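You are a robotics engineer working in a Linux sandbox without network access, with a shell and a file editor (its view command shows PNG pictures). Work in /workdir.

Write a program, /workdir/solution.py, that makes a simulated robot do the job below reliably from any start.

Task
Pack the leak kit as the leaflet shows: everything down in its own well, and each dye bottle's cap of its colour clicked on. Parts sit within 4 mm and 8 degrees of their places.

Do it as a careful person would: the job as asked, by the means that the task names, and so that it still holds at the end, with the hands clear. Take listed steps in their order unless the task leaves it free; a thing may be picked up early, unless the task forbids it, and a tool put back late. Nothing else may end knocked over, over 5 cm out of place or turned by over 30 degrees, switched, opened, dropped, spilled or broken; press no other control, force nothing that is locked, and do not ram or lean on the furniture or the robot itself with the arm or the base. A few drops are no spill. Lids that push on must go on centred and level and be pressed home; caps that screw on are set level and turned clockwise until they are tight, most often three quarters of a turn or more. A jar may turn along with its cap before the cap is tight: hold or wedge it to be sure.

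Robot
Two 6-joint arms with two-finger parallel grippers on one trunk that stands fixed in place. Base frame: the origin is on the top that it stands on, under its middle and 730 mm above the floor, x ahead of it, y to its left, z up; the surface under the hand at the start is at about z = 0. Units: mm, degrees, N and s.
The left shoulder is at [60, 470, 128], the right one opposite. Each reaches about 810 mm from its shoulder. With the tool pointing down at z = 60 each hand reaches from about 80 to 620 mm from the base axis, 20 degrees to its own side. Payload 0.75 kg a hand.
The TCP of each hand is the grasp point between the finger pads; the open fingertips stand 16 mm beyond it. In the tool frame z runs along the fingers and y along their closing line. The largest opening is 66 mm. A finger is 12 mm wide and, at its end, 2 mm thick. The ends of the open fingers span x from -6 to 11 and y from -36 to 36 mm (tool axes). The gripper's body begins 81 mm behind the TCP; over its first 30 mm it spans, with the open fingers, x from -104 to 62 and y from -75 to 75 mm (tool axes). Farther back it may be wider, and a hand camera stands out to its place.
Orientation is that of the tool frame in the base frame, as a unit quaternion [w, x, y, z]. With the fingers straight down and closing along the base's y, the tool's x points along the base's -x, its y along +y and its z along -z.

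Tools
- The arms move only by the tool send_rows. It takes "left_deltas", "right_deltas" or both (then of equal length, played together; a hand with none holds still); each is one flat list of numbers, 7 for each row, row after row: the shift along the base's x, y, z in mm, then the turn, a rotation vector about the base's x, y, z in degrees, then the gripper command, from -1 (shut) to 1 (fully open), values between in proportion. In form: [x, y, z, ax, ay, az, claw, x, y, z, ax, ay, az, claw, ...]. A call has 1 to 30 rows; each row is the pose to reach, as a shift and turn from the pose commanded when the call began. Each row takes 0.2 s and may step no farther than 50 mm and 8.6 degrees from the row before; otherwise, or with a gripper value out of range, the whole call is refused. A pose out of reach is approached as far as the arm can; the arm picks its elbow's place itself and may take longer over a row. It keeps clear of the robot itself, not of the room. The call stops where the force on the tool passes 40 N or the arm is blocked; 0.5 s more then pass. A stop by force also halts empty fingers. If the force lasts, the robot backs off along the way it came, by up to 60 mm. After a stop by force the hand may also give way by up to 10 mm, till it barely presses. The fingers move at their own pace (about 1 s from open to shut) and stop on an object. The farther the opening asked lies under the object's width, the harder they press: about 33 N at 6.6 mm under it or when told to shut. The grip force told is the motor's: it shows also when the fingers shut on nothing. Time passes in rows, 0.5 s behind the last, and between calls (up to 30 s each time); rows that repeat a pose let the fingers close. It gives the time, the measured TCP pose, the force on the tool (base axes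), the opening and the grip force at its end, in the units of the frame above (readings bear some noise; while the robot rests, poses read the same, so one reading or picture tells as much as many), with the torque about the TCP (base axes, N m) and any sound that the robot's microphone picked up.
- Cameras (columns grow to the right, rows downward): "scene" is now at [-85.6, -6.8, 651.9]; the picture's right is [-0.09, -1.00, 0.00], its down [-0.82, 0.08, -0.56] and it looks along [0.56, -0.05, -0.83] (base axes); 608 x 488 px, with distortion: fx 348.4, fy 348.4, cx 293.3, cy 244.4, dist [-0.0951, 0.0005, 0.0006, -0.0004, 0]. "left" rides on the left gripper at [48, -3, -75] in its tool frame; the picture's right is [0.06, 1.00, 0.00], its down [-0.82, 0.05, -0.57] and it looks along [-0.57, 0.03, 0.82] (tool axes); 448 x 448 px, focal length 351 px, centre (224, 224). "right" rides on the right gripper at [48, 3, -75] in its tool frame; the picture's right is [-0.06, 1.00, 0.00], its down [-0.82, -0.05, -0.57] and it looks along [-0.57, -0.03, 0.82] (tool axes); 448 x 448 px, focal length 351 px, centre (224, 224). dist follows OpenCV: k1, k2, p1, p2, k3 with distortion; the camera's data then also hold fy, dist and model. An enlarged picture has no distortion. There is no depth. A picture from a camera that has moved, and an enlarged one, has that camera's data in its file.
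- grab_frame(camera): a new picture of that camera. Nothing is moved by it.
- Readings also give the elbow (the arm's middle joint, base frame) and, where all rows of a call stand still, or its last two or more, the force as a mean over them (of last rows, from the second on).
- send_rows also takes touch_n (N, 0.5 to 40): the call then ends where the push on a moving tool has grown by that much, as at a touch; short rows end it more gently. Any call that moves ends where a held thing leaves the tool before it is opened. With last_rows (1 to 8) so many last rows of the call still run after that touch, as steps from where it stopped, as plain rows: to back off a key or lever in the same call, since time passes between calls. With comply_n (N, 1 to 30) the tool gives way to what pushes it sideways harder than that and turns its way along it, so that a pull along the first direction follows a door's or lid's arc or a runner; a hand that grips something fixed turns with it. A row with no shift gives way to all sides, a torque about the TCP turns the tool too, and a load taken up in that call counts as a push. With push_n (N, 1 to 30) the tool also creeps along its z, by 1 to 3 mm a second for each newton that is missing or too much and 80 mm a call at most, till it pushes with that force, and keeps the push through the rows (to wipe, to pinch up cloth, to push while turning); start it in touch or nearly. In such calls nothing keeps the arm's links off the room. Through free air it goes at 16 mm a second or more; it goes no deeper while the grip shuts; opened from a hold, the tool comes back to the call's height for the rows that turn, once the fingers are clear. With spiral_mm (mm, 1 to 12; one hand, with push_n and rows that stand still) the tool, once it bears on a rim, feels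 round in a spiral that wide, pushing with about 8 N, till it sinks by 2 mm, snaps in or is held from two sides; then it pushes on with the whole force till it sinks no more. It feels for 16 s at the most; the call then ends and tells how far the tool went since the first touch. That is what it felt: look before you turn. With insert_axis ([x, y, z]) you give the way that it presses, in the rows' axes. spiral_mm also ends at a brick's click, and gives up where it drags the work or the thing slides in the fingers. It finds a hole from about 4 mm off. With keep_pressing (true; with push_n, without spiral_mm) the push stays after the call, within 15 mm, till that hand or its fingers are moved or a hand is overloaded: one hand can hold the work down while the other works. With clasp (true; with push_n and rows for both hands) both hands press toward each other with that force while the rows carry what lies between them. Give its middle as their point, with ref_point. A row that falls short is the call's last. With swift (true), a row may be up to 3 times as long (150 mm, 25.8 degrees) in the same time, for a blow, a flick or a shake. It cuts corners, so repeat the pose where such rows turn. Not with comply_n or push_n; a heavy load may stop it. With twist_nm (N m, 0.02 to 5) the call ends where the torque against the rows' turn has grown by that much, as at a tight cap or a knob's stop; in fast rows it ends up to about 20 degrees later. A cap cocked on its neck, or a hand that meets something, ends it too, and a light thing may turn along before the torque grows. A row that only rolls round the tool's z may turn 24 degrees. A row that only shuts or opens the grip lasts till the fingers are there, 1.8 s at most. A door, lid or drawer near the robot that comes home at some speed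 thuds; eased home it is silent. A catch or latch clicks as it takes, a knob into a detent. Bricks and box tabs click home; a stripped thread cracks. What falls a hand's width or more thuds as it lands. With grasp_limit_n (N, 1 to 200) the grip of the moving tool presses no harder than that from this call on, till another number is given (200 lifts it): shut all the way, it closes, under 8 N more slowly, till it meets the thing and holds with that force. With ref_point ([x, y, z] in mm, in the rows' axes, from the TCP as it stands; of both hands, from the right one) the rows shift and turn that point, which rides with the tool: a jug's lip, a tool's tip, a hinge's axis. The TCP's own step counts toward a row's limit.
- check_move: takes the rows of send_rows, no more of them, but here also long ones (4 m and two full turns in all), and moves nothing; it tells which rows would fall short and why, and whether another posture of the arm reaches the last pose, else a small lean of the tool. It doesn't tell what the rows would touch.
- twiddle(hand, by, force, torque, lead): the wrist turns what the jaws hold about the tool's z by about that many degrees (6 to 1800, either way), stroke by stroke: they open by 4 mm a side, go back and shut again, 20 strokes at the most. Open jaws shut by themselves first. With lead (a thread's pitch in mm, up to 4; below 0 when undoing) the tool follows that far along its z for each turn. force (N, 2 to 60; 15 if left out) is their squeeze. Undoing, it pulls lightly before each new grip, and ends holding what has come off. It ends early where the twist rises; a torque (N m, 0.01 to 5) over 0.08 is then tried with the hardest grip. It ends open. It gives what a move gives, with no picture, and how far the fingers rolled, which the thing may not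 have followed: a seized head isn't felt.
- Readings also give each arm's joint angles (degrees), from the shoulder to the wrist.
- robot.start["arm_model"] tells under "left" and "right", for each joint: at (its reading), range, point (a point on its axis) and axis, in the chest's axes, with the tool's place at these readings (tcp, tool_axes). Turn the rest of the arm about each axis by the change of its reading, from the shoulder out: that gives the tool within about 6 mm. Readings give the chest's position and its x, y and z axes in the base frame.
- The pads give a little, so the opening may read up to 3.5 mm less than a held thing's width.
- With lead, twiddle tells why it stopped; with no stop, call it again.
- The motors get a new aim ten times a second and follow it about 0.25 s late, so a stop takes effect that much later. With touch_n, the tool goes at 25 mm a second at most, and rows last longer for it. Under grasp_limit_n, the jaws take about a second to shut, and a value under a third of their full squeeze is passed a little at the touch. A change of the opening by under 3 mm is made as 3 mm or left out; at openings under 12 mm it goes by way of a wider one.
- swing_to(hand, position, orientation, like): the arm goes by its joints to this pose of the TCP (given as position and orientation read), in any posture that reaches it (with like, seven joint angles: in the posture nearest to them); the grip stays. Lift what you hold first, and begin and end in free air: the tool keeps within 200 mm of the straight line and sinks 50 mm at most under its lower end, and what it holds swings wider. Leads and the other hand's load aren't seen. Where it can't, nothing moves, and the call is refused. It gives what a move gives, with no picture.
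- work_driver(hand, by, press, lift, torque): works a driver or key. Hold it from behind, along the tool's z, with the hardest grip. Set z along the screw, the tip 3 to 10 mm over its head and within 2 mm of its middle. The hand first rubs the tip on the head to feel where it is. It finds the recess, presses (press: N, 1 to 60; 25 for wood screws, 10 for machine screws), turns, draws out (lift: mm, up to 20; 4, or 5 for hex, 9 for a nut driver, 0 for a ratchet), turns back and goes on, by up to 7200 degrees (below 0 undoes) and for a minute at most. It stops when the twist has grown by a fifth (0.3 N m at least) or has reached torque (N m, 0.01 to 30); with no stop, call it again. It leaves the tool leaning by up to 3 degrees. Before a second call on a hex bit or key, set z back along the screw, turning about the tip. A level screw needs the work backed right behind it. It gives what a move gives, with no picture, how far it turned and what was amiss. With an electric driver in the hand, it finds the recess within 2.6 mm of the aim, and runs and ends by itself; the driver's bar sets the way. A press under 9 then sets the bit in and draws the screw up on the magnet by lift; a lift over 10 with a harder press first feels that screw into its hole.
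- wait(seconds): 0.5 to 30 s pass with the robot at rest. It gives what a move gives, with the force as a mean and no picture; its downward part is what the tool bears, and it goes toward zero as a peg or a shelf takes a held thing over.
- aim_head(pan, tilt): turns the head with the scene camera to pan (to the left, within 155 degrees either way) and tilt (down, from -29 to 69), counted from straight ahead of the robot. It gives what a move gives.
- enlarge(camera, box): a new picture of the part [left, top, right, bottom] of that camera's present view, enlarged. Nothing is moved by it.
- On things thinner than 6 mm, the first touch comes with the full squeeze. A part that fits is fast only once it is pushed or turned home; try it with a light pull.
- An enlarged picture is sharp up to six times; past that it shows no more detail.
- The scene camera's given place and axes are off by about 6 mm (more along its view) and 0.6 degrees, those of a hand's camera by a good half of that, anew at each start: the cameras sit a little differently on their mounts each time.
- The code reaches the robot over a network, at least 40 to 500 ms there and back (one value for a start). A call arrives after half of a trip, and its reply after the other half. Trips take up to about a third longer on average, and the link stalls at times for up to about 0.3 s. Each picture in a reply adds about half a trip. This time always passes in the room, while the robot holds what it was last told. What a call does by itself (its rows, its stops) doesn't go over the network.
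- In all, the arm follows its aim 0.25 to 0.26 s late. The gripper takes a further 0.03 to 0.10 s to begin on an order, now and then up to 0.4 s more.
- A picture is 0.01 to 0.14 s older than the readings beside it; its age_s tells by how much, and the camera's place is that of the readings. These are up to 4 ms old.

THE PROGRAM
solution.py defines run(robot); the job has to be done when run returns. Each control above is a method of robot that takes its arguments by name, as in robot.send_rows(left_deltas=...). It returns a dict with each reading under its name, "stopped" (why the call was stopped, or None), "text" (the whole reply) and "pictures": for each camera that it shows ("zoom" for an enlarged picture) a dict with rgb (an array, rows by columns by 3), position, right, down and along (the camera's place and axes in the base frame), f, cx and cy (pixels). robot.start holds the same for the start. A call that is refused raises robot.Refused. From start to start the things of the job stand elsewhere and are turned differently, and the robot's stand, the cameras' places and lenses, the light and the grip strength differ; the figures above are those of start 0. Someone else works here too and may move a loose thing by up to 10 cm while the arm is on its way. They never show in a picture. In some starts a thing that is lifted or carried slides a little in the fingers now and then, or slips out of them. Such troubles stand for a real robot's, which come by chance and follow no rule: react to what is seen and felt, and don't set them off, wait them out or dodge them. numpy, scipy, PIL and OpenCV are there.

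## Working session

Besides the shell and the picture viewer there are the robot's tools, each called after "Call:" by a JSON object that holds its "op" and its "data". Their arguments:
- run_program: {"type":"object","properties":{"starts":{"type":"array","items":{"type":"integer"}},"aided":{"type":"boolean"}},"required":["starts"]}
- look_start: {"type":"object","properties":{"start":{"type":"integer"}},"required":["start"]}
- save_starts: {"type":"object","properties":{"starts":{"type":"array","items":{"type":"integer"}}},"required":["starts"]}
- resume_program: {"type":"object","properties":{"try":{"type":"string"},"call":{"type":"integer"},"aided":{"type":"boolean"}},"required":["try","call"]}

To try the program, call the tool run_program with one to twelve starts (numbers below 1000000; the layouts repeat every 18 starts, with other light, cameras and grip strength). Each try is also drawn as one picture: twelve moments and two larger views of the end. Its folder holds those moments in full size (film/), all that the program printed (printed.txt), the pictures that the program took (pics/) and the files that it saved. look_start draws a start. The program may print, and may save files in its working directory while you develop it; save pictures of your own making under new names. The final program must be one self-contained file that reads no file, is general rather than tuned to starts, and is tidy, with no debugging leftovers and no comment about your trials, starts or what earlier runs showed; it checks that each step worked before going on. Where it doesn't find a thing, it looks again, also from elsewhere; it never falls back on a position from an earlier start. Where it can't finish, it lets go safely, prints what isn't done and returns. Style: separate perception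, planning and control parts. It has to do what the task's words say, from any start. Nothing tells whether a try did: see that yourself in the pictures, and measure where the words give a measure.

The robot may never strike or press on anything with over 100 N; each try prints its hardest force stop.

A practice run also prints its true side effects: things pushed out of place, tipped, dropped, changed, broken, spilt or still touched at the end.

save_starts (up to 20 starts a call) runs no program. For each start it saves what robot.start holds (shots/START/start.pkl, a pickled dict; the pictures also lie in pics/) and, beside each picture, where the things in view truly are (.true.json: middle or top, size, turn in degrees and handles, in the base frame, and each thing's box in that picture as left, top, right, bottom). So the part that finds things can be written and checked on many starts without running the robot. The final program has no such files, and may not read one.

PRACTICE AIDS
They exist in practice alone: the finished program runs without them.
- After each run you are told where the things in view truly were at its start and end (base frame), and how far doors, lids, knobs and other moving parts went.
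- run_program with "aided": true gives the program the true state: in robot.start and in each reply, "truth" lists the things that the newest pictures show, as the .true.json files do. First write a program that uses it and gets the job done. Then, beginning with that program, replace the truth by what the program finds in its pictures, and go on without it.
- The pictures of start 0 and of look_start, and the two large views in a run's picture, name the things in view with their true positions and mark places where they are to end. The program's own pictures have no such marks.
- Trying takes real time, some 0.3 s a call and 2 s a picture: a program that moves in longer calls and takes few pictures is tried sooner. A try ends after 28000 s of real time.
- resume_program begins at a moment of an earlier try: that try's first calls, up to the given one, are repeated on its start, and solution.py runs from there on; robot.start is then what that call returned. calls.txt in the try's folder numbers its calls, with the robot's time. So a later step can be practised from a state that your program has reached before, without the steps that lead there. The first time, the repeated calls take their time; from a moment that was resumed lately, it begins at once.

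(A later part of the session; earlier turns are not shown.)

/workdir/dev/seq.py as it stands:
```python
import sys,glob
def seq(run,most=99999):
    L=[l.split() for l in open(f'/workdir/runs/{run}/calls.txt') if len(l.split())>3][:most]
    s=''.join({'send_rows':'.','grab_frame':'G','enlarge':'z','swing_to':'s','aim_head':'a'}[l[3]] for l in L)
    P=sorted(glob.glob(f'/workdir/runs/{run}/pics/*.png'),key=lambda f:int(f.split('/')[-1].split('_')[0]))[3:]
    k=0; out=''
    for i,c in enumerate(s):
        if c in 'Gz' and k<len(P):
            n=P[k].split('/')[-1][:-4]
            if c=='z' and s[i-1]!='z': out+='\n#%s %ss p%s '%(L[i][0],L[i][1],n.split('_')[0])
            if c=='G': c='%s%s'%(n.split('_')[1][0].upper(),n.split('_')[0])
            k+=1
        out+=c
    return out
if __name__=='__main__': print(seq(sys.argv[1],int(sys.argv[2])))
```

View /workdir/tmp/m.png

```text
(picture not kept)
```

```bash
cd /workdir && for k in 134 136 141; do echo "== $k"; python3 dev/seq.py 039_start$k 9999 | tail -n +3 | cut -c1-210; done
```

```text
== 134
#60 103.4s p074 zzz.s.L082.L084..........L097..L101.....L108.........s
#99 160.4s p121 zzz.s.R128.R130....R135.........R146.
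#124 196.5s p149 zzzzs.R155.R157....R163.........R174.
#149 227.1s p176 zzzzs.R183.R185......R192.........R203.
#176 260.6s p206 zzzzs.R212.R214.........R225..R228.......R237.R239......R247....R252.
#221 316.8s p254 zzzzs.L261.L263.......L271..L275....L280.L282...........L295....L300.
#266 376.9s p302 zzzzs.R309.R311........R320.R322.R325......R332
#295 410.8s p333 zzz.s..L341.L343....L348.L350.....L356....L362.
#324 453.7s p364 zzzzs.L370.L372....L377..L381.L383...L387....L392..
#354 497.2s p395 zzzzs.R402.R404.....R410..R413...R417.....R424
#382 537.1s p425 zzz.s.L431.L433......L440.L443...L447...L451....L456.
#414 579.4s p458 zzzzs.R464.R466.....R473..R476.R478......R485
#441 617.6s p486 zzz.s.L493.L495........L504.L506.L508....L513....L519.
#474 664.5s p521 zzzzs.L527.L529........L538.L540.....L547.......L555..............L570....L576.
#529 734.2s p578 zzzzs.L584.L586......L593.L595.L597..........L609....L614.
#566 780.8s p616 zzzzs.R622.R624.....R630.R632.R634..R637.....R644....R649.
#600 819.9s p651 zzzzs.L657.L659....L664.L666.......L674.....L681....L686.
#636 866.4s p688 zzzzs.R694.R696.....R702.R704......R711......R719....R724.
#673 909.4s p726 zzzzs.L732.L734......L741..L744.L746.....L753
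#700 947.3s p754 zzz..s..R762.R764.....R770..R773.......R782..R785.....R791....R796.
#743 1014.1s p798 zzzzs.R804.R806....R811.R813..R816.......R824
#770 1044.5s p825 zzzs..R832.R834....R839.R841.......R849.......R857....R862
#807 1089.0s p863 zzz..s.L870.L872......L880..L883...L887......L894....L899
#843 1140.3s p900 zzz..s.R907.R909......R916..R920......R927....R932.
#876 1190.6s p934 zzzz
== 136
#65 150.7s p085 zzz..s..L095.L097....L103..L107..L110.....L117
#93 207.2s p118 zzz.s.R125.R127....R133.R135.....R142.R144......R152....R157.
#130 269.4s p160 zzzzs.R166.R168....R174..R177.R180.....R186....R191.
#161 322.4s p194 zzzzs.R200.R202....R208........R217.
#185 359.3s p220 zzzzs.L226.L228....L233.L236.L238......L245
#210 398.1s p246 zzz.s.R253.R255......R263.R265.......R273.......R282....R287.
#250 466.3s p289 zzzzs..R297.R299.....R305..R309.R311......R318....R323.
#284 528.5s p326 zzzzs.L332.L334.......L342.........L353.
#312 573.6s p355 zzzzs.L361.L363.....L370.L372.....L378...L382.L384..L388...L392.L394.......L402..L405.......L414....L419.
#375 668.3s p421 zzzzs..R428.R430....R436..R439......R446.R448.......R457....R462.
#416 739.7s p464 zzzzs..R471.R473.......s
#434 766.9s p483 zzzs..R489.R491.........s
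#453 801.3s p502 zzzs..R509
#460 816.5s p510 zzz.
#464 824.2s p514 zzzzs..R521.R523......R531..R534.......R542....R547....R552.
#503 894.6s p555 zzzzs.R561.R563.......R571..s
#523 926.1s p575 zzz.
#527 933.4s p579 zzz..L585..s.R590.R592.............s
#554 988.4s p607 zzz.
#558 996.0s p612 zzz..L617..s.R622.R624...........s
#583 1048.8s p638 zzz.
#587 1056.5s p642 zzz..L647..s.R652.R654............
#612 1112.2s p668 zzz..R673
#618 1126.5s p674 zzzs.R679.R681..............R696.R699.....R705.......R713....R718....R723.
#668 1206.9s p725 zzzzs.L731.L733........L743.L745....L750.L752....L757.
#701 1259.6s p759 zzzzs.R765.R767.....R773.R775....R780.R783....R788.
#731 1305.5s p790 zzzzs.L796.L798........L807..L810.......L818.L820.....L827....L832..
#775 1383.3s p835 zzzzs.R841.R843......R850.R852.....R858....R863.
#805 1432.0s p865 zzzzs.L872.L874........L883..L886......L893
#833 1478.5s p894 zzz..s.R901.R903........R913.R915......R922....R927.
#867 1542.7s p929 zzzzs.R935.R937....R942..R945...R949.....R955
#894 1590.2s p956 zzzs.R962.R964....R969..R972...R976.......R984....R989
#927 1640.4s p990 zzz.s.L996.L998....L1003..L1007...L1011.....L1017....L1022
#959 1698.8s p1023 zzz.s.R1029.R1031.......R1039..R1042.....R1048.......R1056....R1061..
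#1000 1772.5s p1065 zzzz
== 141
#66 133.0s p083 zzz.s.L090.L092..........L104.L107.L109.......L118.L120...L124......L132..........L144....L150.
#128 215.0s p152 zzzzs.R159.R161....R167.........R178.
#153 248.4s p180 zzzzs.R187.R189...R193.........R204.
#177 280.1s p206 zzzzs.R213.R215....R220.R222.R224......R232....R237.
#208 322.0s p240 zzzzs.L246.L248....L253.L256.......L264.......L273.......L281....L286.
#254 383.6s p289 zzzzs.R295.R297.....R303.R306......R313............R327....R332.
#297 442.7s p334 zzzzs.L341.L343....L348.L350.......L359..L362....L367....L372.
#335 493.9s p374 zzzzs.R380.R383........R392.R394.......R403..R406.....R412....R417.
#378 550.9s p419 zzzzs..R427.R429......R436..R439...R444...R448....R453.
#412 604.4s p455 zzzzs.L461.L463.......L472.L474..L477.L479....L484.
#442 644.1s p486 zzzzs.L492.L495.......L503.L505.L507..L510....L515.
#472 681.6s p517 zzzzs.R524.R526........R535.R537...R541.........R551....R557.
#512 733.3s p559 zzzzs.L565.L567.......L575.L577.....L584......L591....L596.
#550 783.8s p598 zzzzs.R604.R606.........R617.R619...R623......R630....R635.
#588 833.1s p637 zzzzs.L643.L645....L651..s
#605 853.7s p655 zzz.
#609 858.8s p659 zzzzs.L665.L667........L676..L680..L683......L690......L697
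#647 911.3s p698 zzz.s.R704.R706.....R712.R714.......R723.....R729....R734.
#684 966.7s p736 zzzzs.R742.R744....R749..R753.....R759
#707 998.9s p760 zzzs.R765.R767.....R773..R776..R779.......R787....R793
#740 1043.9s p794 zzz..s.L801.L803..........L814.L816..L819.......L827....L832
#779 1098.5s p833 zzz.s.R840.R842....R847..R850....R855......R862....R867..
#815 1154.7s p870 zzzz
```

```bash
cd /workdir && cmp solution.py tmp/sol_039.py && echo same && python3 -m py_compile solution.py && echo compiles; grep -nE "open\(|pickle|imwrite|\.save\(|truth|np\.load" solution.py | head
```

```text
same
compiles
```

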